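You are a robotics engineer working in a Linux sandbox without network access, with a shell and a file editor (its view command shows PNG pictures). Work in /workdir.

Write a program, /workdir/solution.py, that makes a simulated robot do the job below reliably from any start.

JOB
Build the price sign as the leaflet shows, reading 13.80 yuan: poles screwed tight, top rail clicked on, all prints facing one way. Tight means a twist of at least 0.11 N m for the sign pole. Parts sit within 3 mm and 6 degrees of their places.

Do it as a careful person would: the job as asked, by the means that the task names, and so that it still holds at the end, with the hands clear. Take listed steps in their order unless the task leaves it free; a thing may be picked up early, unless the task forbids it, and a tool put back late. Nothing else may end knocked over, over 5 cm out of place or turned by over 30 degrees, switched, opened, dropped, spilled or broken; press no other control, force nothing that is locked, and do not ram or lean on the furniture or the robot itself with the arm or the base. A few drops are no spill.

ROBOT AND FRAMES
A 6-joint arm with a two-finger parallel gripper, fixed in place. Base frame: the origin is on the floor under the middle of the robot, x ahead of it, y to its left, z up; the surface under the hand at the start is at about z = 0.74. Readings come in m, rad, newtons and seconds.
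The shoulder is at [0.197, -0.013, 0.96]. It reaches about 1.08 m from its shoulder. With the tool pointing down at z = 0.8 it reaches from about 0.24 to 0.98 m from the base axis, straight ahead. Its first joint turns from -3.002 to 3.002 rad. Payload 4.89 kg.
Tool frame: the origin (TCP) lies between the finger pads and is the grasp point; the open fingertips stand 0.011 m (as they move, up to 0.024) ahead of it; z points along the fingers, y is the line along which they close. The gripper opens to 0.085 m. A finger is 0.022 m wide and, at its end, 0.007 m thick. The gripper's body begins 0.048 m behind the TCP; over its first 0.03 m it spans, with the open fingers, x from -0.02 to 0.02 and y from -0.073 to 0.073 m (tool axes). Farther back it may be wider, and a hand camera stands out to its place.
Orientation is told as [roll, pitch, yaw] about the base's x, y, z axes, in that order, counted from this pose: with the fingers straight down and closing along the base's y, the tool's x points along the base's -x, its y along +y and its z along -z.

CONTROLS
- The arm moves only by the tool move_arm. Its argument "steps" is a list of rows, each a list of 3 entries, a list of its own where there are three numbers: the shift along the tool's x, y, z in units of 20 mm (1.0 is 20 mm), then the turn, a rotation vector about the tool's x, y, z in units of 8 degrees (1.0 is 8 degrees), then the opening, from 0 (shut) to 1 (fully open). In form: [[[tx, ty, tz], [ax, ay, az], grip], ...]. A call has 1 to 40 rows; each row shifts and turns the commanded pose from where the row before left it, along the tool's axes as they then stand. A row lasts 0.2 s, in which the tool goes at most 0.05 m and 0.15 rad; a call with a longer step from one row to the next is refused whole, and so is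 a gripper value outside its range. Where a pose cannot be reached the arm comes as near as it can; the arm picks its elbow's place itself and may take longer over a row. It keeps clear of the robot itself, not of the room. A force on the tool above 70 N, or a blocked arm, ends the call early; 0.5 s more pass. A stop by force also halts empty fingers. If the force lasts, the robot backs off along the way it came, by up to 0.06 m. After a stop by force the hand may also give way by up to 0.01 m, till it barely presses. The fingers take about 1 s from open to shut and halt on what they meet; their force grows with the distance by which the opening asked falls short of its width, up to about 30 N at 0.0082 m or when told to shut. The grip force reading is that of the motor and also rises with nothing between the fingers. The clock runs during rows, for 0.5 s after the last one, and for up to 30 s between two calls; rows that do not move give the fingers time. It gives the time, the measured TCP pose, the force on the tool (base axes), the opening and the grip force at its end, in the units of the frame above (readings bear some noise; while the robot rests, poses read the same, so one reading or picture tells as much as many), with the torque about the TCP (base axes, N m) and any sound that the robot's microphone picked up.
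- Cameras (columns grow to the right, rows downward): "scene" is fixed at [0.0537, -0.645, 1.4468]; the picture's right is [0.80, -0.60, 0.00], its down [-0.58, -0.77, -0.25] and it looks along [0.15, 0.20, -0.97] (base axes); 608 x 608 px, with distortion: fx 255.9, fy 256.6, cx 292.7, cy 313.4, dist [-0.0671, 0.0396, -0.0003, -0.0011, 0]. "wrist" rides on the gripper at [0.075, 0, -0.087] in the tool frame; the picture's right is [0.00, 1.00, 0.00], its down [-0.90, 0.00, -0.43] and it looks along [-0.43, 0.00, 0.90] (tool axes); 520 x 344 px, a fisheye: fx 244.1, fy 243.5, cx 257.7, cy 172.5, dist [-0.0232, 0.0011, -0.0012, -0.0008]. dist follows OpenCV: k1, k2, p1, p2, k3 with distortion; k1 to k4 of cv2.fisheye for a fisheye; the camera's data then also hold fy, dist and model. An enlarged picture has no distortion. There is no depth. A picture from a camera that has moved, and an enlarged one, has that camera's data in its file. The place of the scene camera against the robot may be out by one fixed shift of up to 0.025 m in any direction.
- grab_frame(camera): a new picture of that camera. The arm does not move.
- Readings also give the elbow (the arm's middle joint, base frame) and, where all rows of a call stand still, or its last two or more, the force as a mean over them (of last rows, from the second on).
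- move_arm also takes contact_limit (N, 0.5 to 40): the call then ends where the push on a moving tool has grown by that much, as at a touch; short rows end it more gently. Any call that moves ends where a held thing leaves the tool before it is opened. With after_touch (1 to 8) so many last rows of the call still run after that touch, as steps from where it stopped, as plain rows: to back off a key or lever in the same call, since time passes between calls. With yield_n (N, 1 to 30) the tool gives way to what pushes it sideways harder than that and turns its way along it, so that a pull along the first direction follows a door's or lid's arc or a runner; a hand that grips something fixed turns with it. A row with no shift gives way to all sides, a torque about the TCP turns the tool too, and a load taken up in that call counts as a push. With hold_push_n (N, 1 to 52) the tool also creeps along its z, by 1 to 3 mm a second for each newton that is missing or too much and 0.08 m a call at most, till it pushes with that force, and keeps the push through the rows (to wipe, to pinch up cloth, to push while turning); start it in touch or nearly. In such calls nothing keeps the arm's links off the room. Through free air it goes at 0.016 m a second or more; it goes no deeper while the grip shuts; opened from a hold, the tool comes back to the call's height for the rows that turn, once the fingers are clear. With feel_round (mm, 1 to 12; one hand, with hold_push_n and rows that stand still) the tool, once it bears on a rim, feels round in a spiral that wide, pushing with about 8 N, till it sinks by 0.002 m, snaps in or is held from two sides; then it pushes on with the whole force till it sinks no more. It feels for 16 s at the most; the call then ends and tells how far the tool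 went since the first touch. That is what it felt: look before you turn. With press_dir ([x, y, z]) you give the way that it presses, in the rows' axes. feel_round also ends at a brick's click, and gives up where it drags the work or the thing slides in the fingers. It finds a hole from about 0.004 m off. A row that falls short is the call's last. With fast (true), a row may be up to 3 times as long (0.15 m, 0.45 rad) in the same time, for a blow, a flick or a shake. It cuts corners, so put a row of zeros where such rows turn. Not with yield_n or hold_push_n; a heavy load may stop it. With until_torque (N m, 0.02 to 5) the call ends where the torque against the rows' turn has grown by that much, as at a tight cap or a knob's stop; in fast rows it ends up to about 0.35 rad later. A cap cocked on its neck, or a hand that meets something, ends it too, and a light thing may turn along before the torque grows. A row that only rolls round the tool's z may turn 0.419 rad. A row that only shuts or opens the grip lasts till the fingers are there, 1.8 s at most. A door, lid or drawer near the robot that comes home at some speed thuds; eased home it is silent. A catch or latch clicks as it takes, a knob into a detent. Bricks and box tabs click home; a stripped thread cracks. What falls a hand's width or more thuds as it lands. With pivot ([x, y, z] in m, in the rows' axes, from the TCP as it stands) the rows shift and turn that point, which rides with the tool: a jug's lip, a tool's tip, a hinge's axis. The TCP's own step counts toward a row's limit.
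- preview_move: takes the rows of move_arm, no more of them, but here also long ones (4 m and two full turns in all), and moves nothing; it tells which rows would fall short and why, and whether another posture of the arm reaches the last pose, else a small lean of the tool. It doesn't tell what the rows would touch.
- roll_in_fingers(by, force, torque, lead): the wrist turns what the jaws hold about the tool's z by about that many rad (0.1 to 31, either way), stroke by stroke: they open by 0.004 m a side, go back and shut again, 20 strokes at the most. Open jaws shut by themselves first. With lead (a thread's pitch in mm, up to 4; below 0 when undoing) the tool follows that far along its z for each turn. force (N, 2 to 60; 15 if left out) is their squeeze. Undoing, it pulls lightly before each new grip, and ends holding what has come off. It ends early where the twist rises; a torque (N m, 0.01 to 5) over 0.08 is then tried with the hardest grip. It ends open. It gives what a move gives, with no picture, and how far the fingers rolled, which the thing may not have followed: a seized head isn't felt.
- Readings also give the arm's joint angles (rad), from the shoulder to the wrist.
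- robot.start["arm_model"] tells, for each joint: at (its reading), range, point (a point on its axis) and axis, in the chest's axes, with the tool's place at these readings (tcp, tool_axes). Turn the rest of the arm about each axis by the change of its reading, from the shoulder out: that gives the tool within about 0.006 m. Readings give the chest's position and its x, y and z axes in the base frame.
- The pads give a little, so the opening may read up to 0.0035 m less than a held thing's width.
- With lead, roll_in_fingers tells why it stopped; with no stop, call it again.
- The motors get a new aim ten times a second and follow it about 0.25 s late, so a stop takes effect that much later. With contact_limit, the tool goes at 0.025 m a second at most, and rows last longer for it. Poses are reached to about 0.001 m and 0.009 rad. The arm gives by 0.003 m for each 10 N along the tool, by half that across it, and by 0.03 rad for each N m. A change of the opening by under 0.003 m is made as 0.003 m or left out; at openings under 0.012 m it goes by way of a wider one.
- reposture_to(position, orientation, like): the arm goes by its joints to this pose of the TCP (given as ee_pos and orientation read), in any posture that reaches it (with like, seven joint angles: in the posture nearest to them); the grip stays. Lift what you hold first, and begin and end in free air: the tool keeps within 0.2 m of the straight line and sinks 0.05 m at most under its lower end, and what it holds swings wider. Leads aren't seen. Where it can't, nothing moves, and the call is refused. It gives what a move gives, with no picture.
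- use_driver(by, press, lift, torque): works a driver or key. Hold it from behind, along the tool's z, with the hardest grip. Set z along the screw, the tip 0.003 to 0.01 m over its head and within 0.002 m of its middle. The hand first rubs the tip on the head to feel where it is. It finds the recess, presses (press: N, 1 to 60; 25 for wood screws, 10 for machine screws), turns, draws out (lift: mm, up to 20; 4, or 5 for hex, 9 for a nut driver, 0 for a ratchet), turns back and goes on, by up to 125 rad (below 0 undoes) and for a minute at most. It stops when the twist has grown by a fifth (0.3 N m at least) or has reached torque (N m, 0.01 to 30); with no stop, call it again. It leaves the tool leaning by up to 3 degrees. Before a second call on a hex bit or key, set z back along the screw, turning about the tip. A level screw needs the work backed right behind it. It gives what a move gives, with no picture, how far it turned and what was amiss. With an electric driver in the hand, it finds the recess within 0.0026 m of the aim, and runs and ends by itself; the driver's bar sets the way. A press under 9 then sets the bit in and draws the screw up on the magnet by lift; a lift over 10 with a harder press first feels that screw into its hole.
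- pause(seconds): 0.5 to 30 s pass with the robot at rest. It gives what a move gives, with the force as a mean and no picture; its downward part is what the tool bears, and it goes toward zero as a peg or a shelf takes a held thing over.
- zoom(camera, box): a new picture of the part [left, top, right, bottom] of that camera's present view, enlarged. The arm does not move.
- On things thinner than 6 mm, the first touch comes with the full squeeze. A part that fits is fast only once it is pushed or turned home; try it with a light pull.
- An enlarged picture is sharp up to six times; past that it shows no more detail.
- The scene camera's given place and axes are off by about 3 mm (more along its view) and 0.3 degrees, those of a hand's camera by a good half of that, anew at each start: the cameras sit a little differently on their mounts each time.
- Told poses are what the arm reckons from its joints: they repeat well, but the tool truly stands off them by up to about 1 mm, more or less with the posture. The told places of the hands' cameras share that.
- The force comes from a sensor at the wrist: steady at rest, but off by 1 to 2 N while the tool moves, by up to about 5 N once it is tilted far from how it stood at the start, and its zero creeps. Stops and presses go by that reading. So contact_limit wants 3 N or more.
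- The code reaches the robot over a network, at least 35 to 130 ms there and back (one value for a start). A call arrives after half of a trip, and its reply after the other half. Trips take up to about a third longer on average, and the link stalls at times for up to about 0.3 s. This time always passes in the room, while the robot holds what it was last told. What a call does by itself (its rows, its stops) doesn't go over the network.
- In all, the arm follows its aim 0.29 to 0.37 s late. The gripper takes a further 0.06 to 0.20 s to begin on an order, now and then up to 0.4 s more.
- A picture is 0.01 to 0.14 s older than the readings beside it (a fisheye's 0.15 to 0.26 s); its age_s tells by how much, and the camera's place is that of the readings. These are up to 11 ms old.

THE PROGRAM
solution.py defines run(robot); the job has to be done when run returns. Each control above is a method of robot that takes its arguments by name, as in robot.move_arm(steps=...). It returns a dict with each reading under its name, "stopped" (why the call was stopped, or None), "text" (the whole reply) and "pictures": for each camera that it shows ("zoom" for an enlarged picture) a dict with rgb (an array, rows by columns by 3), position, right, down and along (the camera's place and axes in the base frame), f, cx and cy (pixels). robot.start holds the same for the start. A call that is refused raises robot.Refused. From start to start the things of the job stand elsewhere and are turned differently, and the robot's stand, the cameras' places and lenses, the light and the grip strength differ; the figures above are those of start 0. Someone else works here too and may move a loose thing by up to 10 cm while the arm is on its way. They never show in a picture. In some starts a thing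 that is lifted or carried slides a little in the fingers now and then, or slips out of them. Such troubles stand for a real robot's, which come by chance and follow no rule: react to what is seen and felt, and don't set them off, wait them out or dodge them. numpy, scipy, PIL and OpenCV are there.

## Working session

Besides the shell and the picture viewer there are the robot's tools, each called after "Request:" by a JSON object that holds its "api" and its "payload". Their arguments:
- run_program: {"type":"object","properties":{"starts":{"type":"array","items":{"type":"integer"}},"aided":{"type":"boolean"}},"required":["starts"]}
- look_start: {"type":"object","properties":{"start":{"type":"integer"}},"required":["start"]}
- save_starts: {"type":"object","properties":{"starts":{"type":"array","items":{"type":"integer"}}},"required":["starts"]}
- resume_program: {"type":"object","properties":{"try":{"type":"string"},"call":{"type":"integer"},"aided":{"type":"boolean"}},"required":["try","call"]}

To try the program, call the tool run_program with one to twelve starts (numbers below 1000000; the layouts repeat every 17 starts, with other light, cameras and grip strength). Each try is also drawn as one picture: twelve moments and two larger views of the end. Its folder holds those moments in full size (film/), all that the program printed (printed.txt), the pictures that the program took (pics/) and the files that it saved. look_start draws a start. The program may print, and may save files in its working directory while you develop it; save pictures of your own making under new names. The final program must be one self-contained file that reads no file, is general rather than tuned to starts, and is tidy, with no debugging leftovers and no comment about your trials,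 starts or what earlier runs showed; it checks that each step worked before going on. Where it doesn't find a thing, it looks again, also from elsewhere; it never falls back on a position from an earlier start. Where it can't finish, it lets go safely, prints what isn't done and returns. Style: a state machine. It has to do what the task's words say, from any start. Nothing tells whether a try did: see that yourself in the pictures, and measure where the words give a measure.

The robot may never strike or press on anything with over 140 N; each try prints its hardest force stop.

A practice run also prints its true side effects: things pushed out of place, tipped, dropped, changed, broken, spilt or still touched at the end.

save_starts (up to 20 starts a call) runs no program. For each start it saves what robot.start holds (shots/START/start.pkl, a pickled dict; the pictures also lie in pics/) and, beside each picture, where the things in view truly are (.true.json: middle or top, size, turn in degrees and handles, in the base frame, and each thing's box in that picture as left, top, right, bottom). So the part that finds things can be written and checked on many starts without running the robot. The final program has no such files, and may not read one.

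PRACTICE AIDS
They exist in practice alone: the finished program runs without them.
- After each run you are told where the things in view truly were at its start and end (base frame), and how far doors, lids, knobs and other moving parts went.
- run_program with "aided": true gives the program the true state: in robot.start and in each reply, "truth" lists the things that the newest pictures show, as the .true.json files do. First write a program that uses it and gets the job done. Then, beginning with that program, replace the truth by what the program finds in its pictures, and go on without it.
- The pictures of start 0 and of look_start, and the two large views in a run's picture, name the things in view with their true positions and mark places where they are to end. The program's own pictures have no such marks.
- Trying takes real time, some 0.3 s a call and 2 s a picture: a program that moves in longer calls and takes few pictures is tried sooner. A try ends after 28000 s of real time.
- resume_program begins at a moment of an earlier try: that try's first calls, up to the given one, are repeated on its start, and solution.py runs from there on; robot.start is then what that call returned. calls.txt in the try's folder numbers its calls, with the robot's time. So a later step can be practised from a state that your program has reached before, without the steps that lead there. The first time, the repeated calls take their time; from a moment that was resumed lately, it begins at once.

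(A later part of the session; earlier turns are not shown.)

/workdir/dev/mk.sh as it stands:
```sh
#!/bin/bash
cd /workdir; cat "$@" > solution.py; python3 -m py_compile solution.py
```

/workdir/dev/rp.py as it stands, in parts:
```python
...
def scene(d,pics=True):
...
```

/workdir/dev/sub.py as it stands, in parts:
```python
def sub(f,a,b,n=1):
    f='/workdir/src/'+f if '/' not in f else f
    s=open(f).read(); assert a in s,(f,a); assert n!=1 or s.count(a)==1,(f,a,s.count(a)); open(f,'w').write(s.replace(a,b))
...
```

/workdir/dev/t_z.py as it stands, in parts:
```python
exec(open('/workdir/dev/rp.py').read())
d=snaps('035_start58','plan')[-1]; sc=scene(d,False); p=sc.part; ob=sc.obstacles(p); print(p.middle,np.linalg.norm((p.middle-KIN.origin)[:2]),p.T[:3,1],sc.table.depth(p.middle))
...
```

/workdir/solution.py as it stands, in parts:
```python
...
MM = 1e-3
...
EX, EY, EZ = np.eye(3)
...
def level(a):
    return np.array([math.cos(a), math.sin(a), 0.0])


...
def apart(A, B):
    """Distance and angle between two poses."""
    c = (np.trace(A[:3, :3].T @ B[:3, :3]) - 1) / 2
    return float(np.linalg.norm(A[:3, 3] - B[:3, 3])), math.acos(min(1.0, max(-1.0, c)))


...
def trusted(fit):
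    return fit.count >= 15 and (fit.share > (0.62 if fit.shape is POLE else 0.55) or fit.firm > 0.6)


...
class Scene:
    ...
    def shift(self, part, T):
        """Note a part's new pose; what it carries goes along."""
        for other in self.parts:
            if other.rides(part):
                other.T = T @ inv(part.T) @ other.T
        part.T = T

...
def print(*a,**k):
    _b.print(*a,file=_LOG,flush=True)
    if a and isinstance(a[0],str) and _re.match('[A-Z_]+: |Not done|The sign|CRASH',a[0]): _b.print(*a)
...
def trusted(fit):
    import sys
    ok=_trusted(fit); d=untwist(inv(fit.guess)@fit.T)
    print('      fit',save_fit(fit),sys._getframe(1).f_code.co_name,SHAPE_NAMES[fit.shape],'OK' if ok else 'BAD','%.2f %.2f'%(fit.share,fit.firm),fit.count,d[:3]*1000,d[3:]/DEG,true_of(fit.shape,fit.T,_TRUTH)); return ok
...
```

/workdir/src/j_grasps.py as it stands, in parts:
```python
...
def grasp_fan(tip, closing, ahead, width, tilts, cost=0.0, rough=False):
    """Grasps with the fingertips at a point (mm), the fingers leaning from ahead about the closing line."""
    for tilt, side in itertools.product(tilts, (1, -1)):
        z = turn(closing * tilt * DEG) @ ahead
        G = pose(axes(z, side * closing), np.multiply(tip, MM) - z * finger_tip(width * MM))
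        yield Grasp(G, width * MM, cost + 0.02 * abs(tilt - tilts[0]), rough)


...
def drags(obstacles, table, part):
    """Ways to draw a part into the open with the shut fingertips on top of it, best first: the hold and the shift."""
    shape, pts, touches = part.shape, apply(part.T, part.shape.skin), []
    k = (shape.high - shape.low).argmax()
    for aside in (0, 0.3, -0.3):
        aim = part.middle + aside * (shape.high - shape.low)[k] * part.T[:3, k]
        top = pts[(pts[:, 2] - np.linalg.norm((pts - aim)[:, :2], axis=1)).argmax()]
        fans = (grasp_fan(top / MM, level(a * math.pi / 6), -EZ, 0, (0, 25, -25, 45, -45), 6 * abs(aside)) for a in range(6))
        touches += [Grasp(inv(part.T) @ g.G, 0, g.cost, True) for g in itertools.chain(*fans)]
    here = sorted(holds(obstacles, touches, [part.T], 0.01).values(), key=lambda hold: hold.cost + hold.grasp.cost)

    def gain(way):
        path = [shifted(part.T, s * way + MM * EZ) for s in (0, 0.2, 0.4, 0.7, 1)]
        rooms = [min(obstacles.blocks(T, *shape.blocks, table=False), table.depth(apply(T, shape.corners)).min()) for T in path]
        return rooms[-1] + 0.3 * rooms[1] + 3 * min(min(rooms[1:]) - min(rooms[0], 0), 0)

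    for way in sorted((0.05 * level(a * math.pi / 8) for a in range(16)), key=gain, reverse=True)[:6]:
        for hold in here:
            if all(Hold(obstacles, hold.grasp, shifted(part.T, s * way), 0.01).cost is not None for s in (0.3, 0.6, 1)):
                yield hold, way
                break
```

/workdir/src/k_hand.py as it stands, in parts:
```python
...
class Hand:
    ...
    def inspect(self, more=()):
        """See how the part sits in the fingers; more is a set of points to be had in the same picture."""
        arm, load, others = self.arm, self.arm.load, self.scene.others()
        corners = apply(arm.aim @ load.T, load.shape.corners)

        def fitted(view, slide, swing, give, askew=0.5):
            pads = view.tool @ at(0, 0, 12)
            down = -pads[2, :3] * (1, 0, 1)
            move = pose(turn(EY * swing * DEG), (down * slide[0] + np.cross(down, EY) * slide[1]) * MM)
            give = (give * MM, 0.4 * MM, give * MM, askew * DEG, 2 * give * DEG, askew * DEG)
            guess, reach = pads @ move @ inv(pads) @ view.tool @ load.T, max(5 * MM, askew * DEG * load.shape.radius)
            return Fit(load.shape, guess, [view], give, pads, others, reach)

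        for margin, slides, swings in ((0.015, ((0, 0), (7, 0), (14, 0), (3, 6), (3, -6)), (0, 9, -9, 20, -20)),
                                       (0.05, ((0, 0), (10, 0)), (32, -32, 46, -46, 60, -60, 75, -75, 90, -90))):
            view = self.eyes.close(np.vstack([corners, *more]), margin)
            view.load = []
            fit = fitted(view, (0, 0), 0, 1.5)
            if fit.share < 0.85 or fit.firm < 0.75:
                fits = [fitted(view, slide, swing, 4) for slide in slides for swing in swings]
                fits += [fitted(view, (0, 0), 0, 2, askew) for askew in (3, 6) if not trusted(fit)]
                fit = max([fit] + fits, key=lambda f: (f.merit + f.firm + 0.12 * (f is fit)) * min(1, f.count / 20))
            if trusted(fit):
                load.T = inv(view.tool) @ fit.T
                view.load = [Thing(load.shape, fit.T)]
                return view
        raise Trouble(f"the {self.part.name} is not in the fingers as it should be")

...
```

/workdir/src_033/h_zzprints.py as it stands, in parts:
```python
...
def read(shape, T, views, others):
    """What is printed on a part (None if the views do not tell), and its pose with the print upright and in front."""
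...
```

```bash
cd /workdir; rm -rf src_035; cp -r src src_035; python3 - <<'E'
import sys; sys.path.insert(0,'/workdir/dev')
from sub import *
sub('k_hand.py','''        if trusted(fit):
            self.scene.shift(carrier, fit.T)
''','''        if trusted(fit) or (fit.firm > 0.5 and fit.count > 30 and apart(fit.T, carrier.T)[0] < 1.2 * MM):
            self.scene.shift(carrier, fit.T)
''')
sub('j_grasps.py','''        fans = (grasp_fan(top / MM, level(a * math.pi / 6), -EZ, 0, (0, 25, -25, 45, -45), 6 * abs(aside)) for a in range(6))
''','''        fans = (grasp_fan(top / MM, level(a * math.pi / 6), -EZ, 0, tilts, 6 * abs(aside)) for a in range(6))
''')
sub('j_grasps.py','''    k = (shape.high - shape.low).argmax()
    for aside in (0, 0.3, -0.3):''','''    k, tilts = (shape.high - shape.low).argmax(), (0, 25, -25, 35, -35, 45, -45, 55, -55)
    for aside in (0, 0.3, -0.3):''')
E
cat src/h_table.py src/h_zsearch.py src/h_zzprints.py; dev/mk.sh src/[a-l]_*.py; python3 -m pyflakes solution.py 2>&1 | head; python3 - <<'E'
import ast,re,collections
s=open('/workdir/solution.py').read(); t=ast.parse(s)
names=set()
for n in ast.walk(t):
    if isinstance(n,(ast.FunctionDef,ast.ClassDef)): names.add(n.name)
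    if isinstance(n,ast.Attribute) and isinstance(n.ctx,ast.Store): names.add(n.attr)
    if isinstance(n,ast.Name) and isinstance(n.ctx,ast.Store): names.add(n.id)
w=collections.Counter(re.findall(r'\w+',s))
print([n for n in names if w[n]<2])
print(max(len(l) for l in s.split('\n')), len(s.split('\n')))
print([l for l in s.split('\n') if '#' in l and not l.startswith('# ---')])
E
```

```text
class Table:
    """The table top as some views show it: its outline, its bare places, and the walls that may stand round it."""

    CELL, HALF = 0.006, 1.5

    def __init__(self, views, inside):
        g = np.arange(-self.HALF, self.HALF, self.CELL)
        grid = np.stack(np.broadcast_arrays(g, g[:, None], TABLE), -1)
        layers = []
        for view in views:
            uv = view.project(grid).astype(np.float32)
            layers.append((view.colours(uv), cv2.remap(1 - view.cover([], 6), uv, None, cv2.INTER_NEAREST) > 0))
        red, blue = np.hstack([chroma(rgb[known]) for rgb, known in layers])
        counts = cv2.GaussianBlur(np.histogram2d(red, blue, 160, [[-0.8, 0.8]] * 2)[0], (0, 0), 1.5)
        peaks = np.argwhere((counts == cv2.dilate(counts, np.ones((9, 9)))) & (counts > 0.25 * counts.max()))
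        views[0].camera.tint = peaks[peaks[:, 1].argmax()] * 0.01 - 0.795
        bare = np.max([views[0].likeness(cv2.blur(rgb, (3, 3)), "table") * known for rgb, known in layers], 0)
        self.bare = cv2.morphologyEx((bare > 0.5).astype(np.uint8), cv2.MORPH_OPEN, np.ones((5, 5), np.uint8))
        _, labels, stats, _ = cv2.connectedComponentsWithStats(cv2.dilate(self.bare, np.ones((9, 9), np.uint8)))
        self.bare[labels != 1 + stats[1:, cv2.CC_STAT_AREA].argmax()] = 0
        (x, y), size, angle = cv2.minAreaRect(cv2.findNonZero(self.bare))
        self.T = flat(x * self.CELL - self.HALF, y * self.CELL - self.HALF, TABLE, angle * DEG)
        self.half = np.array(size) * self.CELL / 2
        sides = [(s * self.T[:3, k], self.half[k]) for k in (0, 1) for s in (-1, 1)]
        sides = [(normal, normal @ self.T[:3, 3] + half) for normal, half in sides]
        self.walls = [(normal, offset) for normal, offset in sides if (inside @ normal).max() < offset - 0.12]

    @property
    def extent(self):
        corners = apply(self.T, box_corners((*-self.half, 0), (*self.half, 0)))
        return corners.min(0), corners.max(0)

    def depth(self, pts):
        """How far inside the table's edges points lie."""
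        return (self.half - np.abs(apply(inv(self.T), pts)[..., :2])).min(-1)

    def backs(self, view):
        """The pixels of a view behind which the table lies."""
        mask = np.zeros(view.size[::-1], np.uint8)
        s = np.linspace(-1, 1, 60)
        uv = view.project(apply(self.T, np.stack(np.broadcast_arrays(s * (self.half[0] - 0.012),
                                                                     s[:, None] * (self.half[1] - 0.012), 0.0), -1)))
        for quad in np.stack([uv[1:, 1:], uv[1:, :-1], uv[:-1, :-1], uv[:-1, 1:]], 2).reshape(-1, 4, 2):
            if quad.min() > -9e3:
                cv2.fillConvexPoly(mask, np.round(quad).astype(np.int32), 1)
        return mask

    def lattice(self, pitch):
        """Points spread evenly over the top, row by row and to and fro."""
        nx, ny = np.ceil(2 * self.half / pitch).astype(int)
        cells = [(i if j % 2 else nx - 1 - i, j) for j in range(ny) for i in range(nx)]
        xy = ((np.array(cells) + 0.5) / (nx, ny) * 2 - 1) * self.half
        return apply(self.T, np.insert(xy, 2, 0, axis=1))


# ---------------------------------------------------------------- searching

class Evidence:
    """How much each pixel of some views speaks for (up to 1) or against (down to -1) a thing of one colour.

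    The leaflet shows all colours: it is left out, with a rim of so many pixels (below zero to see its very foot).
    """

    def __init__(self, views, colour, others, table, rim=9):
        self.views, self.maps, self.known = views, [], []
        for view in views:
            bare = view.bareness(view.smooth)
            like = 1 - bare if colour == "paper" else view.likeness(view.smooth, colour)
            if colour == "grey":
                glare = view.glare * (1 - np.maximum(view.likeness(view.smooth, "wood"), view.likeness(view.smooth, "yellow")))
                like, bare = np.maximum(like, glare), bare * (1 - glare)
            if colour in ("grey", "paper", "wood"):
                like = cv2.morphologyEx(like * table.backs(view), cv2.MORPH_OPEN, np.ones((5, 5), np.uint8))
            alike = [o for o in others if colour in (o.shape.colour, "paper")]
            explained = view.cover(alike, 3)
            for base in (o for o in alike if o.shape is BASE):
                top = view.cover([base], 0) > view.cover([o for o in alike if o is not base], 3)
                if top.any():
                    explained[top & (view.smooth[..., 1] > 1.5 * np.median(view.smooth[top, 1]))] = 0
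            leaflet = view.cover([o for o in others if o.shape is LEAFLET], max(rim, 0))
            explained |= cv2.erode(leaflet, np.ones((1 - 2 * min(rim, 0),) * 2, np.uint8))
            known = (1 - view.cover([], 3)).astype(np.float32)
            against = bare + 0.25 * (1 - like) * (1 - bare) * table.backs(view)
            self.maps.append(cv2.blur(known * (like * (1 - explained) - against), (3, 3)).astype(np.float32))
            self.known.append(known)

    def at(self, pts):
        """The mean evidence at points, over the views that show them."""
        total, count = 0, 0.3
        for view, evidence, known in zip(self.views, self.maps, self.known):
            uv = view.project(pts.reshape(len(pts), -1, 3)).astype(np.float32)
            total = total + cv2.remap(evidence, uv, None, cv2.INTER_LINEAR)
            count = count + cv2.remap(known, uv, None, cv2.INTER_LINEAR)
        return (total / count).reshape(pts.shape[:-1])

    def overlap(self, shape, T):
        """The evidence within a shape's silhouettes, and how many pixels they have."""
        pts, total, area = apply(T, shape.hulls[0]), 0.0, 1e-9
        for view, evidence, known in zip(self.views, self.maps, self.known):
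            uv = view.project(pts)
            seen = uv[uv[:, 0] > -9e3]
            if len(seen):
                lo, hi = (np.clip(a, 0, view.size).astype(int) for a in (seen.min(0), seen.max(0) + 2))
                if np.all(hi > lo):
                    mask = fill(np.zeros((hi - lo)[::-1], np.uint8), shape, uv - lo) > 0
                    total += evidence[lo[1]:hi[1], lo[0]:hi[0]][mask].sum()
                    area += known[lo[1]:hi[1], lo[0]:hi[0]][mask].sum()
        return total, area

    def polish(self, shape, T, loose):
        """Shift and turn a pose while its overlap grows; a loose thing may also rise and lean."""
        best = self.overlap(shape, T)[0]
        for step in np.array((1, 0.5, 0.25)) * max(4 * MM, shape.radius / 15):
            for _ in range(8):
                before = best
                for k, sign in itertools.product(range(6) if loose else (0, 1, 5), (1, -1)):
                    x = sign * step * np.eye(6)[k] / np.repeat((1, shape.radius), 3)
                    about = pose(None, apply(T, shape.middle))
                    trial = about @ twist(x) @ inv(about) @ T
                    score = self.overlap(shape, trial)[0]
                    if score > best and (not loose or apply(trial, shape.hulls[0])[:, 2].min() > TABLE - 3 * MM):
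                        best, T = score, trial
                if best == before:
                    break
        return T

    def search(self, shape, lo, hi, loose=False):
        """Likely poses of a shape between two corners, best first, each with the share of it that the evidence fills."""
        cell = max(4 * MM, shape.radius / 25)
        rim = int(2 * shape.radius / cell) + 2
        lo, hi = np.array([lo[0], lo[1], TABLE]), np.array([hi[0], hi[1], TABLE + min(2 * shape.radius, 0.27)])
        hi[2] = TABLE + 0.2 if loose else min(hi[2], TABLE + shape.high[2] + cell)
        volume = self.at(np.stack(np.meshgrid(*map(np.arange, lo, hi, [cell] * 3), indexing="ij"), -1))
        seeds = np.argwhere(volume > 0.25)
        volume = np.pad(volume, rim, constant_values=-0.3)
        strides = np.array(volume.strides) // volume.itemsize
        pts = shape.skin[np.random.default_rng(0).permutation(len(shape.skin))[:90]]
        anchor = pts[np.linalg.norm(pts - shape.middle, axis=1).argmin()]
        found = []
        for R in attitudes(shape, loose):
            height = -((shape.hulls[0] - anchor) @ R[2]).min()
            rise_by = seeds[:, 2] * cell - height
            at = seeds[(rise_by >= -cell / 2) & (loose | (rise_by < cell / 2))]
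            if len(at):
                offsets = np.round((pts - anchor) @ R.T / cell).astype(int) @ strides
                scores = volume.ravel()[((at + rim) @ strides)[:, None] + offsets].mean(1) - 0.002 * at[:, 2]
                for _ in range(2):
                    k = scores.argmax()
                    p = lo + at[k] * cell
                    p[2] = max(p[2], TABLE + height) if loose else TABLE + height
                    found.append((scores[k], pose(R, p - R @ anchor)))
                    scores[np.linalg.norm(at - at[k], axis=1) * cell < shape.radius] = -1
        found = [T for score, T in sorted(found, key=lambda f: -f[0])[:150] if score > 0]
        found = distinct(shape, sorted(found, key=lambda T: -self.overlap(shape, T)[0]), 8)
        found = sorted((self.polish(shape, T, loose) for T in found), key=lambda T: -self.overlap(shape, T)[0])
        return [(T, np.divide(*self.overlap(shape, T))) for T in distinct(shape, found, 5)]


def attitudes(shape, loose):
    """The ways in which a shape may stand, lie or, if loose, lean."""
    rolls, pitches = {POLE: (90, 0), FRAME: (0, 96, -96), RAIL: (0, 90, -90)}.get(shape, (0,)), (0,)
    if shape in (TILE, CARD, STAR):
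        rolls = (0, 90)
    if loose:
        rolls = (0, 25, 50, 70, 90, 110) if shape is POLE else (0, 30, -30, 60, -60, 90, -90)
        pitches = (0, 25, -25, 55, -55, 90, -90) if shape in (TILE, STAR) else (0,) if shape is POLE else (0, 10, -10)
    count = 60 if shape.radius > 0.07 else 24
    return [turn(EZ * k * 2 * math.pi / count) @ turn(EX * roll * DEG) @ turn(EY * pitch * DEG)
            for roll in rolls for pitch in pitches for k in range(1 if shape is POLE and roll == 0 else count)]


def distinct(shape, poses, most):
    """The first few poses that differ from each other in more than their symmetry."""
    kept = []
    for T in poses:
        if len(kept) < most and all(misplaced(shape, U, T)[0] > 0.25 * shape.radius or
                                    misplaced(shape, U, T)[1] > 20 * DEG for U in kept):
            kept.append(T)
    return kept


def flipped(shape, T, axis):
    return T @ pose(None, shape.middle) @ pose(turn(axis * math.pi)) @ pose(None, -shape.middle)


def lookalikes(shape, T):
    """The poses at which a shape has the same outline as at T."""
    turns = {TILE: (EX, EY, EZ), CARD: (EX, EY, EZ), STAR: (EZ,), BASE: (EZ,), STAND: (EZ,)}.get(shape, ())
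    return [T] + [flipped(shape, T, axis) for axis in turns]


def rivals(shape, T):
    """The poses at which a shape's outline is only nearly the same as at T."""
    if shape is POLE:
        return [flipped(shape, T, EX) @ pose(p=EZ * shift * MM) for shift in (0, 14)]
    return [flipped(shape, T, EZ)] if shape in (FRAME, RAIL) else []


def misplaced(shape, A, B):
    """Distance and angle between two poses of a shape, as far as its outline shows them."""
    distance = float(np.linalg.norm(apply(A, shape.middle) - apply(B, shape.middle)))
    if shape is POLE:
        return distance, math.acos(min(1.0, max(-1.0, A[:3, 2] @ B[:3, 2])))
    return distance, min(apart(A, T)[1] for T in lookalikes(shape, B))


# ---------------------------------------------------------------- reading prints

SEGMENTS = {"a": (-7, 47, 7, 47), "b": (8.5, 45, 8.5, 30), "c": (8.5, 28, 8.5, 13), "d": (-7, 11, 7, 11),
            "e": (-8.5, 28, -8.5, 13), "f": (-8.5, 45, -8.5, 30), "g": (-7, 29, 7, 29), "i": (0, 46, 0, 12),
            "j": (0, 29, 0, 12), "k": (-7.5, 44, 0, 30), "l": (7.5, 44, 0, 30), "m": (-7, 21, 7, 21)}
GLYPHS = {"0": "abcdef", "1": "i", "2": "abdeg", "3": "abcdg", "4": "bcfg", "5": "acdfg", "6": "acdefg", "7": "abc",
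          "8": "abcdefg", "9": "abcdfg", "Y": "gjklm"}


@functools.lru_cache(maxsize=None)
def prints_of(shape):
    """Points on the front face, and how dark each print makes them."""
    x, z = np.meshgrid(np.arange(-14, 15.0), np.arange(5, 54.0)) if shape is TILE else \
        np.meshgrid(np.arange(-76, 77.0, 2), np.arange(4, 57.0, 2))

    def stroke(x0, z0, x1, z1, width):
        s = np.clip(((x - x0) * (x1 - x0) + (z - z0) * (z1 - z0)) / ((x1 - x0) ** 2 + (z1 - z0) ** 2), 0, 1)
        return rise(np.hypot(x - x0 - s * (x1 - x0), z - z0 - s * (z1 - z0)), width / 2 + 1.5, width / 2 - 1.5)

    if shape is TILE:
        prints = {glyph: 0.75 * np.max([stroke(*SEGMENTS[k], 5.5) for k in keys], 0) for glyph, keys in GLYPHS.items()}
    else:
        prints = {"name": 0.6 * (x < -39) * (z > 13) + 0.25 * (np.abs(x - 20) < 47) * (np.abs(z - 36) < 17)}
    return np.stack([x * MM, np.full(x.shape, shape.low[1]), z * MM], -1), prints


def ink(shape, T, views, others):
    """How dark the front face is at a pose, point by point, and how well each point was seen."""
    pts = apply(T, prints_of(shape)[0])
    total, weight = 0, np.zeros(pts.shape[:2])
    for view in views:
        eye, uv = view.pose[:3, 3], view.project(pts)
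        facing = -T[:3, 1] @ unit(eye - pts.mean((0, 1)))
        if facing > 0.25:
            screens = list(others) + view.hand + view.load
            seen = view.within(uv) & ~hidden(eye, pts.reshape(-1, 3), screens, MM).reshape(weight.shape)
            seen = cv2.erode(seen.astype(np.uint8), np.ones((3, 3), np.uint8))
            seen[seen.mean(1) < 0.7] = 0
            green = view.colours(uv)[..., 1]
            paper = np.percentile(green * seen, 92, axis=1, keepdims=True)
            total = total + facing ** 2 * seen * np.clip(1 - green / (paper + 1), 0, 1)
            weight += facing ** 2 * seen
    return total / np.maximum(weight, 1e-6), np.minimum(1, weight / 0.3)


def read(shape, T, views, others):
    """What is printed on a part (None if the views do not tell), and its pose with the print upright and in front."""
    poses = lookalikes(shape, T)
    faces = [ink(shape, U, views, others) for U in poses]
    found = []
    for k in range(4):
        (front, seen), (back, behind) = faces[k], faces[k ^ 3]
        for name, expected in prints_of(shape)[1].items():
            misfit = np.mean(seen * (front - expected) ** 2) + np.mean(behind * back ** 2)
            found.append(((misfit + 0.002) * (2 if k else 1), name, k))
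    misfit, name, k = min(found)
    clear = faces[k][1].mean() > 0.3 and all(misfit < 0.75 * f[0] for f in found if f[1] != name and f[2] == k)
    return name if clear else None, poses[k]
python3.13: No module named pyflakes
['check', 'review', 'survey', 'give_up', 'recover', 'plan', 'park', 'find']
128 2374
['# Every part has x along the sign, its printed side towards -y, and its origin under its middle.', '# What the holders carry: name, shape, place, depth of the pocket.', '    # ---- the first look round', '    # ---- finding one part']
```

```bash
cd /workdir; dev/mk.sh src/[a-l]_*.py; grep -n "truth\|open(\|imwrite\|pickle" solution.py; md5sum solution.py; cp solution.py dev/final_036.py
```

```text
5b12b4406777e03847737409a9a6ca0a  solution.py
```

Request:
{"api": "run_program", "payload": {"starts": [100,101,102,103,104,105,106,107,108,109,110,111], "aided": false}}

```text
start 100: the program ran to its end; ended at 1353 s after 669 calls; force stops 0; side effects: none; picture: runs/036_start100/film.png
truly, at the start (base frame, m): sign base middle [0.493, 0.586, 0.752], turned 77.0 degrees; price frame middle [0.777, 0.772, 0.782], turned 100.0 degrees; yuan tile middle [0.272, 0.654, 0.781], turned 32.0 degrees; number one tile middle [0.161, 0.679, 0.781], turned 32.0 degrees; number three tile middle [0.134, 0.569, 0.781], turned 32.0 degrees; number eight tile middle [0.115, 0.651, 0.781], turned 32.0 degrees; number zero tile middle [0.226, 0.625, 0.781], turned 32.0 degrees; name card middle [0.733, 0.54, 0.782], turned 3.0 degrees; orange starburst middle [0.865, 0.511, 0.795], turned 3.0 degrees; sign pole middle [0.624, 0.572, 0.751], turned 97.0 degrees; sign pole middle [0.628, 0.732, 0.751], turned 34.0 degrees; top rail middle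 [0.61, 0.392, 0.751], turned 166.0 degrees; number seven tile middle [0.18, 0.597, 0.781], turned 32.0 degrees; tile holder middle [0.182, 0.646, 0.754], turned 32.0 degrees; number five tile middle [0.207, 0.708, 0.781], turned 32.0 degrees
truly, at the end (base frame, m): sign base middle [0.494, 0.586, 0.752], turned 77.0 degrees; price frame middle [0.494, 0.587, 0.864], turned -103.0 degrees; yuan tile middle [0.513, 0.672, 0.867], turned -103.0 degrees; number one tile middle [0.504, 0.631, 0.867], turned -103.0 degrees; number three tile middle [0.495, 0.592, 0.867], turned -103.0 degrees; number eight tile middle [0.483, 0.543, 0.867], turned -103.0 degrees; number zero tile middle [0.474, 0.502, 0.867], turned -103.0 degrees; name card middle [0.498, 0.608, 0.939], turned -103.0 degrees; orange starburst middle [0.474, 0.497, 0.952], turned -103.0 degrees; sign pole middle [0.478, 0.518, 0.794], turned -113.0 degrees; sign pole middle [0.509, 0.655, 0.794], turned -128.0 degrees; top rail middle [0.494, 0.587, 0.913], turned -103.0 degrees; number five tile middle [0.207, 0.708, 0.781], turned 32.0 degrees; number seven tile middle [0.18, 0.597, 0.781], turned 32.0 degrees; tile holder middle [0.182, 0.646, 0.754], turned 32.0 degrees
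Done: screw on the first pole.
Done: screw on the second pole.
Done: set the frame on the poles.
Done: put in the yuan tile.
Done: put in the 1 tile.
Done: put in the 3 tile.
Done: put in the 8 tile.
Done: put in the 0 tile.
Done: click on the top rail.
Done: put in the name card.
Done: put in the starburst.
The sign is built.

start 101: the program ran to its end; ended at 1539 s after 805 calls; force stops 0; side effects: none; picture: runs/036_start101/film.png
truly, at the start (base frame, m): sign base middle [0.501, 0.495, 0.752], turned 153.0 degrees; price frame middle [0.819, 0.296, 0.782], turned -20.0 degrees; yuan tile middle [0.288, 0.553, 0.781], turned -45.0 degrees; number one tile middle [0.287, 0.667, 0.781], turned -45.0 degrees; number three tile middle [0.173, 0.668, 0.781], turned -45.0 degrees; number eight tile middle [0.249, 0.705, 0.781], turned -45.0 degrees; number zero tile middle [0.25, 0.591, 0.781], turned -45.0 degrees; name card middle [0.573, 0.21, 0.782], turned -54.0 degrees; orange starburst middle [0.619, 0.083, 0.795], turned -54.0 degrees; sign pole middle [0.704, 0.09, 0.751], turned 179.0 degrees; sign pole middle [0.37, 0.362, 0.751], turned -154.0 degrees; top rail middle [0.662, 0.226, 0.755], turned -53.0 degrees; number seven tile middle [0.211, 0.629, 0.781], turned -45.0 degrees; tile holder middle [0.259, 0.639, 0.754], turned -45.0 degrees; number five tile middle [0.325, 0.629, 0.781], turned -45.0 degrees
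truly, at the end (base frame, m): sign base middle [0.501, 0.495, 0.752], turned 154.0 degrees; price frame middle [0.501, 0.495, 0.864], turned -26.0 degrees; yuan tile middle [0.422, 0.534, 0.867], turned -26.0 degrees; number one tile middle [0.459, 0.515, 0.867], turned -26.0 degrees; number three tile middle [0.496, 0.497, 0.867], turned -26.0 degrees; number eight tile middle [0.542, 0.475, 0.867], turned -26.0 degrees; number zero tile middle [0.578, 0.457, 0.867], turned -26.0 degrees; name card middle [0.481, 0.505, 0.939], turned -26.0 degrees; orange starburst middle [0.583, 0.455, 0.952], turned -26.0 degrees; sign pole middle [0.564, 0.464, 0.794], turned -58.0 degrees; sign pole middle [0.438, 0.526, 0.794], turned -17.0 degrees; top rail middle [0.501, 0.495, 0.913], turned -26.0 degrees; card holder middle [0.576, 0.163, 0.756], turned -54.0 degrees
Done: screw on the first pole.
Done: screw on the second pole.
Done: set the frame on the poles.
Done: put in the yuan tile.
Done: put in the 1 tile.
Done: put in the 3 tile.
Done: put in the 8 tile.
Done: put in the 0 tile.
CHECK: the top rail did not click
CHECK: the top rail does not sit in its place
CHECK: the top rail did not click
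CHECK: the top rail did not click
CHECK: the top rail does not sit in its place
TAKE: the top rail is no longer where it was
Done: click on the top rail.
Done: put in the name card.
Done: put in the starburst.
The sign is built.

start 102: the program ran to its end; ended at 1071 s after 569 calls; force stops 0; side effects: none; picture: runs/036_start102/film.png
truly, at the start (base frame, m): sign base middle [0.225, -0.522, 0.752], turned -162.0 degrees; price frame middle [-0.05, -0.689, 0.782], turned 57.0 degrees; yuan tile middle [0.485, -0.478, 0.781], turned -135.0 degrees; number one tile middle [0.599, -0.477, 0.781], turned -135.0 degrees; number three tile middle [0.598, -0.363, 0.781], turned -135.0 degrees; number eight tile middle [0.636, -0.438, 0.781], turned -135.0 degrees; number zero tile middle [0.523, -0.44, 0.781], turned -135.0 degrees; name card middle [0.108, -0.737, 0.782], turned -140.0 degrees; orange starburst middle [-0.016, -0.792, 0.795], turned -140.0 degrees; sign pole middle [0.116, -0.877, 0.751], turned 57.0 degrees; sign pole middle [0.294, -0.703, 0.751], turned 79.0 degrees; top rail middle [0.124, -0.803, 0.755], turned -135.0 degrees; card holder middle [0.061, -0.743, 0.756], turned -140.0 degrees
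truly, at the end (base frame, m): sign base middle [0.225, -0.523, 0.752], turned -162.0 degrees; price frame middle [0.225, -0.523, 0.864], turned -162.0 degrees; yuan tile middle [0.308, -0.496, 0.867], turned -162.0 degrees; number one tile middle [0.269, -0.509, 0.867], turned -162.0 degrees; number three tile middle [0.23, -0.521, 0.867], turned -162.0 degrees; number eight tile middle [0.181, -0.537, 0.867], turned -162.0 degrees; number zero tile middle [0.142, -0.55, 0.867], turned -162.0 degrees; name card middle [0.246, -0.517, 0.939], turned -162.0 degrees; orange starburst middle [0.138, -0.552, 0.952], turned -162.0 degrees; sign pole middle [0.158, -0.545, 0.794], turned -106.0 degrees; sign pole middle [0.291, -0.501, 0.794], turned -62.0 degrees; top rail middle [0.225, -0.523, 0.913], turned -162.0 degrees; number seven tile middle [0.56, -0.401, 0.781], turned -135.0 degrees; tile holder middle [0.57, -0.449, 0.754], turned -135.0 degrees; number five tile middle [0.561, -0.515, 0.781], turned -135.0 degrees
Done: screw on the first pole.
Done: screw on the second pole.
Done: set the frame on the poles.
Done: put in the yuan tile.
PLACE: the part slipped out of the fingers
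Done: put in the 1 tile.
Done: put in the 3 tile.
Done: put in the 8 tile.
Done: put in the 0 tile.
Done: click on the top rail.
Done: put in the name card.
Done: put in the starburst.
The sign is built.

start 103: the program ran to its end; ended at 1895 s after 966 calls; force stops 0; side effects: none; picture: runs/036_start103/film.png
truly, at the start (base frame, m): sign base middle [0.421, 0.765, 0.752], turned 157.0 degrees; price frame middle [0.79, 0.723, 0.782], turned -12.0 degrees; yuan tile middle [0.232, 0.65, 0.781], turned 23.0 degrees; number one tile middle [0.127, 0.692, 0.781], turned 23.0 degrees; number three tile middle [0.083, 0.587, 0.781], turned 23.0 degrees; number eight tile middle [0.077, 0.671, 0.781], turned 23.0 degrees; number zero tile middle [0.183, 0.629, 0.781], turned 23.0 degrees; name card middle [0.64, 0.625, 0.782], turned 0.0 degrees; orange starburst middle [0.77, 0.588, 0.795], turned 0.0 degrees; sign pole middle [0.368, 0.587, 0.751], turned 121.0 degrees; sign pole middle [0.533, 0.69, 0.757], turned -27.0 degrees; top rail middle [0.623, 0.499, 0.751], turned 168.0 degrees; number seven tile middle [0.133, 0.608, 0.781], turned 23.0 degrees; tile holder middle [0.142, 0.656, 0.754], turned 23.0 degrees; number five tile middle [0.176, 0.714, 0.781], turned 23.0 degrees
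truly, at the end (base frame, m): sign base middle [0.42, 0.765, 0.752], turned 156.0 degrees; price frame middle [0.42, 0.765, 0.864], turned -24.0 degrees; yuan tile middle [0.34, 0.799, 0.867], turned -24.0 degrees; number one tile middle [0.378, 0.783, 0.867], turned -24.0 degrees; number three tile middle [0.415, 0.766, 0.867], turned -24.0 degrees; number eight tile middle [0.463, 0.746, 0.867], turned -23.0 degrees; number zero tile middle [0.5, 0.729, 0.867], turned -23.0 degrees; name card middle [0.4, 0.775, 0.939], turned -23.0 degrees; orange starburst middle [0.726, 0.789, 0.744], turned -2.0 degrees; sign pole middle [0.484, 0.737, 0.794], turned -26.0 degrees; sign pole middle [0.356, 0.793, 0.794], turned -13.0 degrees; top rail middle [0.42, 0.765, 0.913], turned -23.0 degrees; number seven tile middle [0.133, 0.608, 0.781], turned 23.0 degrees; number five tile middle [0.176, 0.714, 0.781], turned 23.0 degrees; tile holder middle [0.142, 0.656, 0.754], turned 23.0 degrees
TAKE: the pole is no longer where it was
PLACE: the pole has shifted in the fingers
Done: screw on the first pole.
PLACE: the part slipped out of the fingers
Done: screw on the second pole.
TAKE: the part slipped out of the fingers
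Done: set the frame on the poles.
FIND: no tile reads Y
Done: put in the yuan tile.
Done: put in the 1 tile.
Done: put in the 3 tile.
Done: put in the 8 tile.
Done: put in the 0 tile.
Done: click on the top rail.
Done: put in the name card.
PLACE: the part slipped out of the fingers
DRAG: the starburst cannot be got at
DRAG: the starburst cannot be got at
DRAG: the starburst cannot be got at
DRAG: the starburst cannot be got at
DRAG: the starburst cannot be got at
DRAG: the starburst cannot be got at
Not done: put in the starburst.

start 104: the program ran to its end; ended at 1808 s after 843 calls; force stops 0; side effects: none; picture: runs/036_start104/film.png
truly, at the start (base frame, m): sign base middle [0.465, 0.454, 0.752], turned -9.0 degrees; price frame middle [0.838, 0.736, 0.782], turned -144.0 degrees; yuan tile middle [0.337, 0.602, 0.781], turned -1.0 degrees; number one tile middle [0.258, 0.684, 0.781], turned -1.0 degrees; number three tile middle [0.175, 0.606, 0.781], turned -1.0 degrees; number eight tile middle [0.204, 0.685, 0.781], turned -1.0 degrees; number zero tile middle [0.283, 0.603, 0.781], turned -1.0 degrees; name card middle [0.74, 0.525, 0.782], turned 0.0 degrees; orange starburst middle [0.87, 0.488, 0.795], turned 0.0 degrees; sign pole middle [0.731, 0.409, 0.751], turned -32.0 degrees; sign pole middle [0.673, 0.728, 0.751], turned -114.0 degrees; top rail middle [0.558, 0.631, 0.751], turned 4.0 degrees
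truly, at the end (base frame, m): sign base middle [0.464, 0.453, 0.752], turned -9.0 degrees; price frame middle [0.478, 0.511, 0.761], turned -12.0 degrees; yuan tile middle [0.394, 0.532, 0.76], turned -13.0 degrees; number one tile middle [0.434, 0.523, 0.76], turned -13.0 degrees; number three tile middle [0.475, 0.515, 0.76], turned -12.0 degrees; number eight tile middle [0.525, 0.505, 0.76], turned -12.0 degrees; number zero tile middle [0.564, 0.495, 0.76], turned -11.0 degrees; name card middle [0.74, 0.525, 0.782], turned 180.0 degrees; orange starburst middle [0.87, 0.488, 0.795], turned 0.0 degrees; sign pole middle [0.395, 0.464, 0.794], turned 40.0 degrees; sign pole middle [0.533, 0.443, 0.794], turned -144.0 degrees; top rail middle [0.489, 0.558, 0.751], turned -12.0 degrees; number five tile middle [0.311, 0.683, 0.781], turned -1.0 degrees; leaflet middle [0.387, 0.881, 0.873], turned 3.0 degrees; number seven tile middle [0.229, 0.605, 0.781], turned -1.0 degrees; tile holder middle [0.256, 0.645, 0.754], turned -1.0 degrees
Done: screw on the first pole.
Done: screw on the second pole.
Done: set the frame on the poles.
Done: put in the yuan tile.
Done: put in the 1 tile.
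Done: put in the 3 tile.
Done: put in the 8 tile.
Done: put in the 0 tile.
PLACE: the top rail has shifted in the fingers
Done: click on the top rail.
CHECK: the name card does not sit in its place
PLACE: the frame is no longer where it was
PLACE: the frame is no longer where it was
PLACE: the frame is no longer where it was
PLACE: the frame is no longer where it was
PLACE: the frame is no longer where it was
PLACE: the frame is no longer where it was
Not done: put in the name card; put in the starburst.

start 105: the program ran to its end; ended at 1153 s after 585 calls; force stops 0; side effects: none; picture: runs/036_start105/film.png
truly, at the start (base frame, m): sign base middle [0.4, 0.655, 0.752], turned 74.0 degrees; price frame middle [0.69, 0.823, 0.782], turned -175.0 degrees; yuan tile middle [0.226, 0.729, 0.781], turned -1.0 degrees; number one tile middle [0.147, 0.811, 0.781], turned -1.0 degrees; number three tile middle [0.064, 0.733, 0.781], turned -1.0 degrees; number eight tile middle [0.093, 0.812, 0.781], turned -1.0 degrees; number zero tile middle [0.172, 0.73, 0.781], turned -1.0 degrees; name card middle [0.748, 0.593, 0.782], turned -19.0 degrees; orange starburst middle [0.858, 0.515, 0.795], turned -19.0 degrees; sign pole middle [0.571, 0.481, 0.751], turned -78.0 degrees; sign pole middle [0.779, 0.474, 0.751], turned 133.0 degrees; top rail middle [0.637, 0.69, 0.751], turned 7.0 degrees
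truly, at the end (base frame, m): sign base middle [0.4, 0.655, 0.752], turned 74.0 degrees; price frame middle [0.4, 0.655, 0.864], turned -106.0 degrees; yuan tile middle [0.424, 0.74, 0.867], turned -106.0 degrees; number one tile middle [0.413, 0.7, 0.867], turned -106.0 degrees; number three tile middle [0.401, 0.66, 0.867], turned -106.0 degrees; number eight tile middle [0.387, 0.611, 0.867], turned -106.0 degrees; number zero tile middle [0.376, 0.571, 0.867], turned -106.0 degrees; name card middle [0.406, 0.676, 0.939], turned -106.0 degrees; orange starburst middle [0.375, 0.567, 0.952], turned -106.0 degrees; sign pole middle [0.419, 0.722, 0.794], turned -142.0 degrees; sign pole middle [0.38, 0.588, 0.794], turned -10.0 degrees; top rail middle [0.4, 0.655, 0.913], turned -106.0 degrees; number seven tile middle [0.118, 0.731, 0.781], turned -1.0 degrees; number five tile middle [0.201, 0.81, 0.781], turned -1.0 degrees; tile holder middle [0.146, 0.771, 0.754], turned -1.0 degrees
Done: screw on the first pole.
Done: screw on the second pole.
Done: set the frame on the poles.
Done: put in the yuan tile.
Done: put in the 1 tile.
Done: put in the 3 tile.
Done: put in the 8 tile.
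Done: put in the 0 tile.
Done: click on the top rail.
Done: put in the name card.
Done: put in the starburst.
The sign is built.

start 106: the program ran to its end; ended at 1242 s after 611 calls; force stops 0; side effects: none; picture: runs/036_start106/film.png
truly, at the start (base frame, m): sign base middle [0.511, 0.467, 0.752], turned -58.0 degrees; price frame middle [0.795, 0.711, 0.782], turned -6.0 degrees; yuan tile middle [0.32, 0.453, 0.781], turned 6.0 degrees; number one tile middle [0.231, 0.524, 0.781], turned 6.0 degrees; number three tile middle [0.159, 0.436, 0.781], turned 6.0 degrees; number eight tile middle [0.178, 0.518, 0.781], turned 6.0 degrees; number zero tile middle [0.267, 0.447, 0.781], turned 6.0 degrees; name card middle [0.724, 0.472, 0.782], turned 11.0 degrees; orange starburst middle [0.858, 0.461, 0.795], turned 11.0 degrees; sign pole middle [0.536, 0.711, 0.751], turned 41.0 degrees; sign pole middle [0.56, 0.632, 0.751], turned 9.0 degrees; top rail middle [0.814, 0.597, 0.751], turned 170.0 degrees
truly, at the end (base frame, m): sign base middle [0.511, 0.468, 0.752], turned -58.0 degrees; price frame middle [0.511, 0.468, 0.864], turned -58.0 degrees; yuan tile middle [0.464, 0.542, 0.867], turned -58.0 degrees; number one tile middle [0.486, 0.507, 0.867], turned -58.0 degrees; number three tile middle [0.508, 0.472, 0.867], turned -58.0 degrees; number eight tile middle [0.535, 0.429, 0.867], turned -58.0 degrees; number zero tile middle [0.557, 0.394, 0.867], turned -58.0 degrees; name card middle [0.499, 0.487, 0.939], turned -58.0 degrees; orange starburst middle [0.56, 0.391, 0.952], turned -58.0 degrees; sign pole middle [0.474, 0.527, 0.794], turned -111.0 degrees; sign pole middle [0.548, 0.408, 0.794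], turned -31.0 degrees; top rail middle [0.511, 0.468, 0.913], turned -58.0 degrees
Done: screw on the first pole.
Done: screw on the second pole.
Done: set the frame on the poles.
Done: put in the yuan tile.
Done: put in the 1 tile.
Done: put in the 3 tile.
Done: put in the 8 tile.
Done: put in the 0 tile.
Done: click on the top rail.
Done: put in the name card.
Done: put in the starburst.
The sign is built.

start 107: the program ran to its end; ended at 1184 s after 604 calls; force stops 0; side effects: none; picture: runs/036_start107/film.png
truly, at the start (base frame, m): sign base middle [0.436, 0.599, 0.752], turned -96.0 degrees; price frame middle [0.653, 0.77, 0.782], turned -18.0 degrees; yuan tile middle [0.247, 0.698, 0.781], turned 6.0 degrees; number one tile middle [0.158, 0.769, 0.781], turned 6.0 degrees; number three tile middle [0.086, 0.681, 0.781], turned 6.0 degrees; number eight tile middle [0.105, 0.763, 0.781], turned 6.0 degrees; number zero tile middle [0.194, 0.692, 0.781], turned 6.0 degrees; name card middle [0.628, 0.619, 0.782], turned 9.0 degrees; orange starburst middle [0.762, 0.602, 0.795], turned 9.0 degrees; sign pole middle [0.301, 0.544, 0.751], turned 31.0 degrees; sign pole middle [0.699, 0.508, 0.751], turned 51.0 degrees; top rail middle [0.638, 0.481, 0.751], turned 174.0 degrees; number seven tile middle [0.14, 0.686, 0.781], turned 6.0 degrees
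truly, at the end (base frame, m): sign base middle [0.436, 0.599, 0.752], turned -96.0 degrees; price frame middle [0.436, 0.6, 0.864], turned -96.0 degrees; yuan tile middle [0.445, 0.686, 0.867], turned -96.0 degrees; number one tile middle [0.441, 0.645, 0.867], turned -96.0 degrees; number three tile middle [0.437, 0.605, 0.867], turned -96.0 degrees; number eight tile middle [0.432, 0.554, 0.867], turned -96.0 degrees; number zero tile middle [0.427, 0.513, 0.867], turned -96.0 degrees; name card middle [0.438, 0.622, 0.939], turned -96.0 degrees; orange starburst middle [0.427, 0.508, 0.952], turned -96.0 degrees; sign pole middle [0.429, 0.53, 0.794], turned -138.0 degrees; sign pole middle [0.443, 0.669, 0.794], turned 123.0 degrees; top rail middle [0.436, 0.6, 0.913], turned -96.0 degrees; number seven tile middle [0.14, 0.686, 0.781], turned 6.0 degrees
Done: screw on the first pole.
Done: screw on the second pole.
Done: set the frame on the poles.
Done: put in the yuan tile.
Done: put in the 1 tile.
Done: put in the 3 tile.
Done: put in the 8 tile.
Done: put in the 0 tile.
TAKE: the top rail is no longer where it was
Done: click on the top rail.
Done: put in the name card.
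Done: put in the starburst.
The sign is built.

start 108: the program ran to its end; ended at 1197 s after 578 calls; force stops 0; side effects: none; picture: runs/036_start108/film.png
truly, at the start (base frame, m): sign base middle [0.369, 0.682, 0.752], turned 115.0 degrees; price frame middle [0.657, 0.81, 0.782], turned 98.0 degrees; yuan tile middle [0.206, 0.677, 0.781], turned 12.0 degrees; number one tile middle [0.11, 0.738, 0.781], turned 12.0 degrees; number three tile middle [0.047, 0.643, 0.781], turned 12.0 degrees; number eight tile middle [0.057, 0.727, 0.781], turned 12.0 degrees; number zero tile middle [0.153, 0.666, 0.781], turned 12.0 degrees; name card middle [0.668, 0.571, 0.782], turned -1.0 degrees; orange starburst middle [0.798, 0.531, 0.795], turned -1.0 degrees; sign pole middle [0.554, 0.772, 0.751], turned -11.0 degrees; sign pole middle [0.542, 0.427, 0.751], turned -31.0 degrees; top rail middle [0.659, 0.649, 0.751], turned 179.0 degrees; number seven tile middle [0.1, 0.654, 0.781], turned 12.0 degrees; tile holder middle [0.118, 0.7, 0.754], turned 12.0 degrees; number five tile middle [0.163, 0.75, 0.781], turned 12.0 degrees
truly, at the end (base frame, m): sign base middle [0.368, 0.681, 0.752], turned 114.0 degrees; price frame middle [0.368, 0.681, 0.864], turned -66.0 degrees; yuan tile middle [0.332, 0.76, 0.867], turned -66.0 degrees; number one tile middle [0.349, 0.723, 0.867], turned -66.0 degrees; number three tile middle [0.365, 0.686, 0.867], turned -65.0 degrees; number eight tile middle [0.387, 0.64, 0.867], turned -66.0 degrees; number zero tile middle [0.404, 0.602, 0.867], turned -66.0 degrees; name card middle [0.359, 0.702, 0.939], turned -66.0 degrees; orange starburst middle [0.406, 0.598, 0.952], turned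 -66.0 degrees; sign pole middle [0.34, 0.745, 0.794], turned -94.0 degrees; sign pole middle [0.397, 0.617, 0.794], turned -131.0 degrees; top rail middle [0.368, 0.681, 0.913], turned -66.0 degrees; number seven tile middle [0.1, 0.655, 0.781], turned 12.0 degrees; number five tile middle [0.163, 0.75, 0.781], turned 12.0 degrees; tile holder middle [0.118, 0.7, 0.754], turned 12.0 degrees
Done: screw on the first pole.
Done: screw on the second pole.
Done: set the frame on the poles.
Done: put in the yuan tile.
Done: put in the 1 tile.
Done: put in the 3 tile.
Done: put in the 8 tile.
Done: put in the 0 tile.
Done: click on the top rail.
Done: put in the name card.
Done: put in the starburst.
The sign is built.

start 109: the program ran to its end; ended at 1338 s after 675 calls; force stops 0; side effects: none; picture: runs/036_start109/film.png
truly, at the start (base frame, m): sign base middle [0.509, 0.584, 0.752], turned 16.0 degrees; price frame middle [0.77, 0.62, 0.782], turned -2.0 degrees; yuan tile middle [0.256, 0.44, 0.781], turned -7.0 degrees; number one tile middle [0.185, 0.529, 0.781], turned -7.0 degrees; number three tile middle [0.095, 0.459, 0.781], turned -7.0 degrees; number eight tile middle [0.132, 0.535, 0.781], turned -7.0 degrees; number zero tile middle [0.203, 0.446, 0.781], turned -7.0 degrees; name card middle [0.747, 0.545, 0.782], turned -11.0 degrees; orange starburst middle [0.868, 0.484, 0.795], turned -11.0 degrees; sign pole middle [0.408, 0.347, 0.751], turned 76.0 degrees; sign pole middle [0.835, 0.665, 0.751], turned -15.0 degrees; top rail middle [0.866, 0.384, 0.751], turned 179.0 degrees; number five tile middle [0.239, 0.523, 0.781], turned -7.0 degrees; number seven tile middle [0.149, 0.453, 0.781], turned -7.0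 degrees; tile holder middle [0.181, 0.489, 0.754], turned -7.0 degrees; card holder middle [0.782, 0.513, 0.756], turned -11.0 degrees
truly, at the end (base frame, m): sign base middle [0.509, 0.584, 0.752], turned 16.0 degrees; price frame middle [0.509, 0.584, 0.864], turned 16.0 degrees; yuan tile middle [0.426, 0.56, 0.867], turned 16.0 degrees; number one tile middle [0.465, 0.572, 0.867], turned 16.0 degrees; number three tile middle [0.505, 0.583, 0.867], turned 16.0 degrees; number eight tile middle [0.553, 0.597, 0.867], turned 16.0 degrees; number zero tile middle [0.593, 0.608, 0.867], turned 16.0 degrees; name card middle [0.488, 0.578, 0.939], turned 16.0 degrees; orange starburst middle [0.597, 0.609, 0.952], turned 16.0 degrees; sign pole middle [0.442, 0.565, 0.794], turned -115.0 degrees; sign pole middle [0.576, 0.603, 0.794], turned -170.0 degrees; top rail middle [0.509, 0.584, 0.913], turned 16.0 degrees; number five tile middle [0.239, 0.523, 0.781], turned -7.0 degrees; number seven tile middle [0.149, 0.453, 0.781], turned -7.0 degrees; tile holder middle [0.181, 0.489, 0.754], turned -7.0 degrees
Done: screw on the first pole.
Done: screw on the second pole.
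Done: set the frame on the poles.
Done: put in the yuan tile.
Done: put in the 1 tile.
Done: put in the 3 tile.
Done: put in the 8 tile.
Done: put in the 0 tile.
TAKE: the part slipped out of the fingers
Done: click on the top rail.
Done: put in the name card.
Done: put in the starburst.
The sign is built.

start 110: the program ran to its end; ended at 1115 s after 559 calls; force stops 0; side effects: none; picture: runs/036_start110/film.png
truly, at the start (base frame, m): sign base middle [0.437, 0.565, 0.752], turned -64.0 degrees; price frame middle [0.784, 0.627, 0.782], turned 9.0 degrees; yuan tile middle [0.234, 0.514, 0.781], turned 24.0 degrees; number one tile middle [0.128, 0.554, 0.781], turned 24.0 degrees; number three tile middle [0.087, 0.447, 0.781], turned 24.0 degrees; number eight tile middle [0.078, 0.531, 0.781], turned 24.0 degrees; number zero tile middle [0.185, 0.492, 0.781], turned 24.0 degrees; name card middle [0.689, 0.401, 0.782], turned -4.0 degrees; orange starburst middle [0.816, 0.355, 0.795], turned -4.0 degrees; sign pole middle [0.914, 0.435, 0.751], turned 166.0 degrees; sign pole middle [0.522, 0.393, 0.751], turned -20.0 degrees; top rail middle [0.7, 0.529, 0.755], turned -6.0 degrees; number five tile middle [0.177, 0.576, 0.781], turned 24.0 degrees; number seven tile middle [0.136, 0.47, 0.781], turned 24.0 degrees; tile holder middle [0.144, 0.517, 0.754], turned 24.0 degrees; leaflet middle [0.542, 0.816, 0.873], turned 7.0 degrees
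truly, at the end (base frame, m): sign base middle [0.437, 0.565, 0.752], turned -63.0 degrees; price frame middle [0.437, 0.565, 0.864], turned -63.0 degrees; yuan tile middle [0.397, 0.642, 0.867], turned -63.0 degrees; number one tile middle [0.416, 0.605, 0.867], turned -63.0 degrees; number three tile middle [0.434, 0.569, 0.867], turned -62.0 degrees; number eight tile middle [0.458, 0.524, 0.867], turned -63.0 degrees; number zero tile middle [0.477, 0.487, 0.867], turned -63.0 degrees; name card middle [0.427, 0.584, 0.939], turned -63.0 degrees; orange starburst middle [0.479, 0.483, 0.952], turned -63.0 degrees; sign pole middle [0.469, 0.502, 0.794], turned -125.0 degrees; sign pole middle [0.405, 0.627, 0.794], turned -129.0 degrees; top rail middle [0.437, 0.565, 0.913], turned -63.0 degrees; number five tile middle [0.177, 0.576, 0.781], turned 24.0 degrees
Done: screw on the first pole.
Done: screw on the second pole.
Done: set the frame on the poles.
Done: put in the yuan tile.
Done: put in the 1 tile.
Done: put in the 3 tile.
Done: put in the 8 tile.
Done: put in the 0 tile.
Done: click on the top rail.
Done: put in the name card.
TAKE: the part slipped out of the fingers
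PLACE: the starburst has shifted in the fingers
Done: put in the starburst.
The sign is built.

start 111: the program ran to its end; ended at 1169 s after 591 calls; force stops 0; side effects: none; picture: runs/036_start111/film.png
truly, at the start (base frame, m): sign base middle [0.588, 0.139, 0.752], turned -126.0 degrees; price frame middle [0.845, -0.136, 0.782], turned -103.0 degrees; yuan tile middle [0.684, 0.37, 0.781], turned -84.0 degrees; number one tile middle [0.755, 0.459, 0.781], turned -84.0 degrees; number three tile middle [0.667, 0.531, 0.781], turned -84.0 degrees; number eight tile middle [0.749, 0.513, 0.781], turned -84.0 degrees; number zero tile middle [0.678, 0.424, 0.781], turned -84.0 degrees; name card middle [0.568, -0.1, 0.782], turned -84.0 degrees; orange starburst middle [0.545, -0.233, 0.795], turned -84.0 degrees; sign pole middle [0.766, 0.035, 0.751], turned 130.0 degrees; top rail middle [0.722, -0.214, 0.751], turned 80.0 degrees; card holder middle [0.547, -0.142, 0.756], turned -84.0 degrees; number five tile middle [0.761, 0.406, 0.781], turned -84.0 degrees; number seven tile middle [0.673, 0.478, 0.781], turned -84.0 degrees
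truly, at the end (base frame, m): sign base middle [0.589, 0.138, 0.752], turned -126.0 degrees; price frame middle [0.59, 0.139, 0.864], turned -126.0 degrees; yuan tile middle [0.64, 0.21, 0.867], turned -126.0 degrees; number one tile middle [0.616, 0.176, 0.867], turned -126.0 degrees; number three tile middle [0.593, 0.142, 0.867], turned -126.0 degrees; number eight tile middle [0.562, 0.102, 0.867], turned -126.0 degrees; number zero tile middle [0.538, 0.068, 0.867], turned -126.0 degrees; name card middle [0.603, 0.157, 0.939], turned -126.0 degrees; orange starburst middle [0.536, 0.064, 0.952], turned -126.0 degrees; sign pole middle [0.63, 0.195, 0.794], turned 26.0 degrees; sign pole middle [0.549, 0.081, 0.794], turned -9.0 degrees; top rail middle [0.59, 0.139, 0.913], turned -126.0 degrees; card holder middle [0.547, -0.142, 0.756], turned -84.0 degrees
Done: screw on the first pole.
Done: screw on the second pole.
Done: set the frame on the poles.
Done: put in the yuan tile.
Done: put in the 1 tile.
Done: put in the 3 tile.
Done: put in the 8 tile.
Done: put in the 0 tile.
Done: click on the top rail.
Done: put in the name card.
Done: put in the starburst.
The sign is built.
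```

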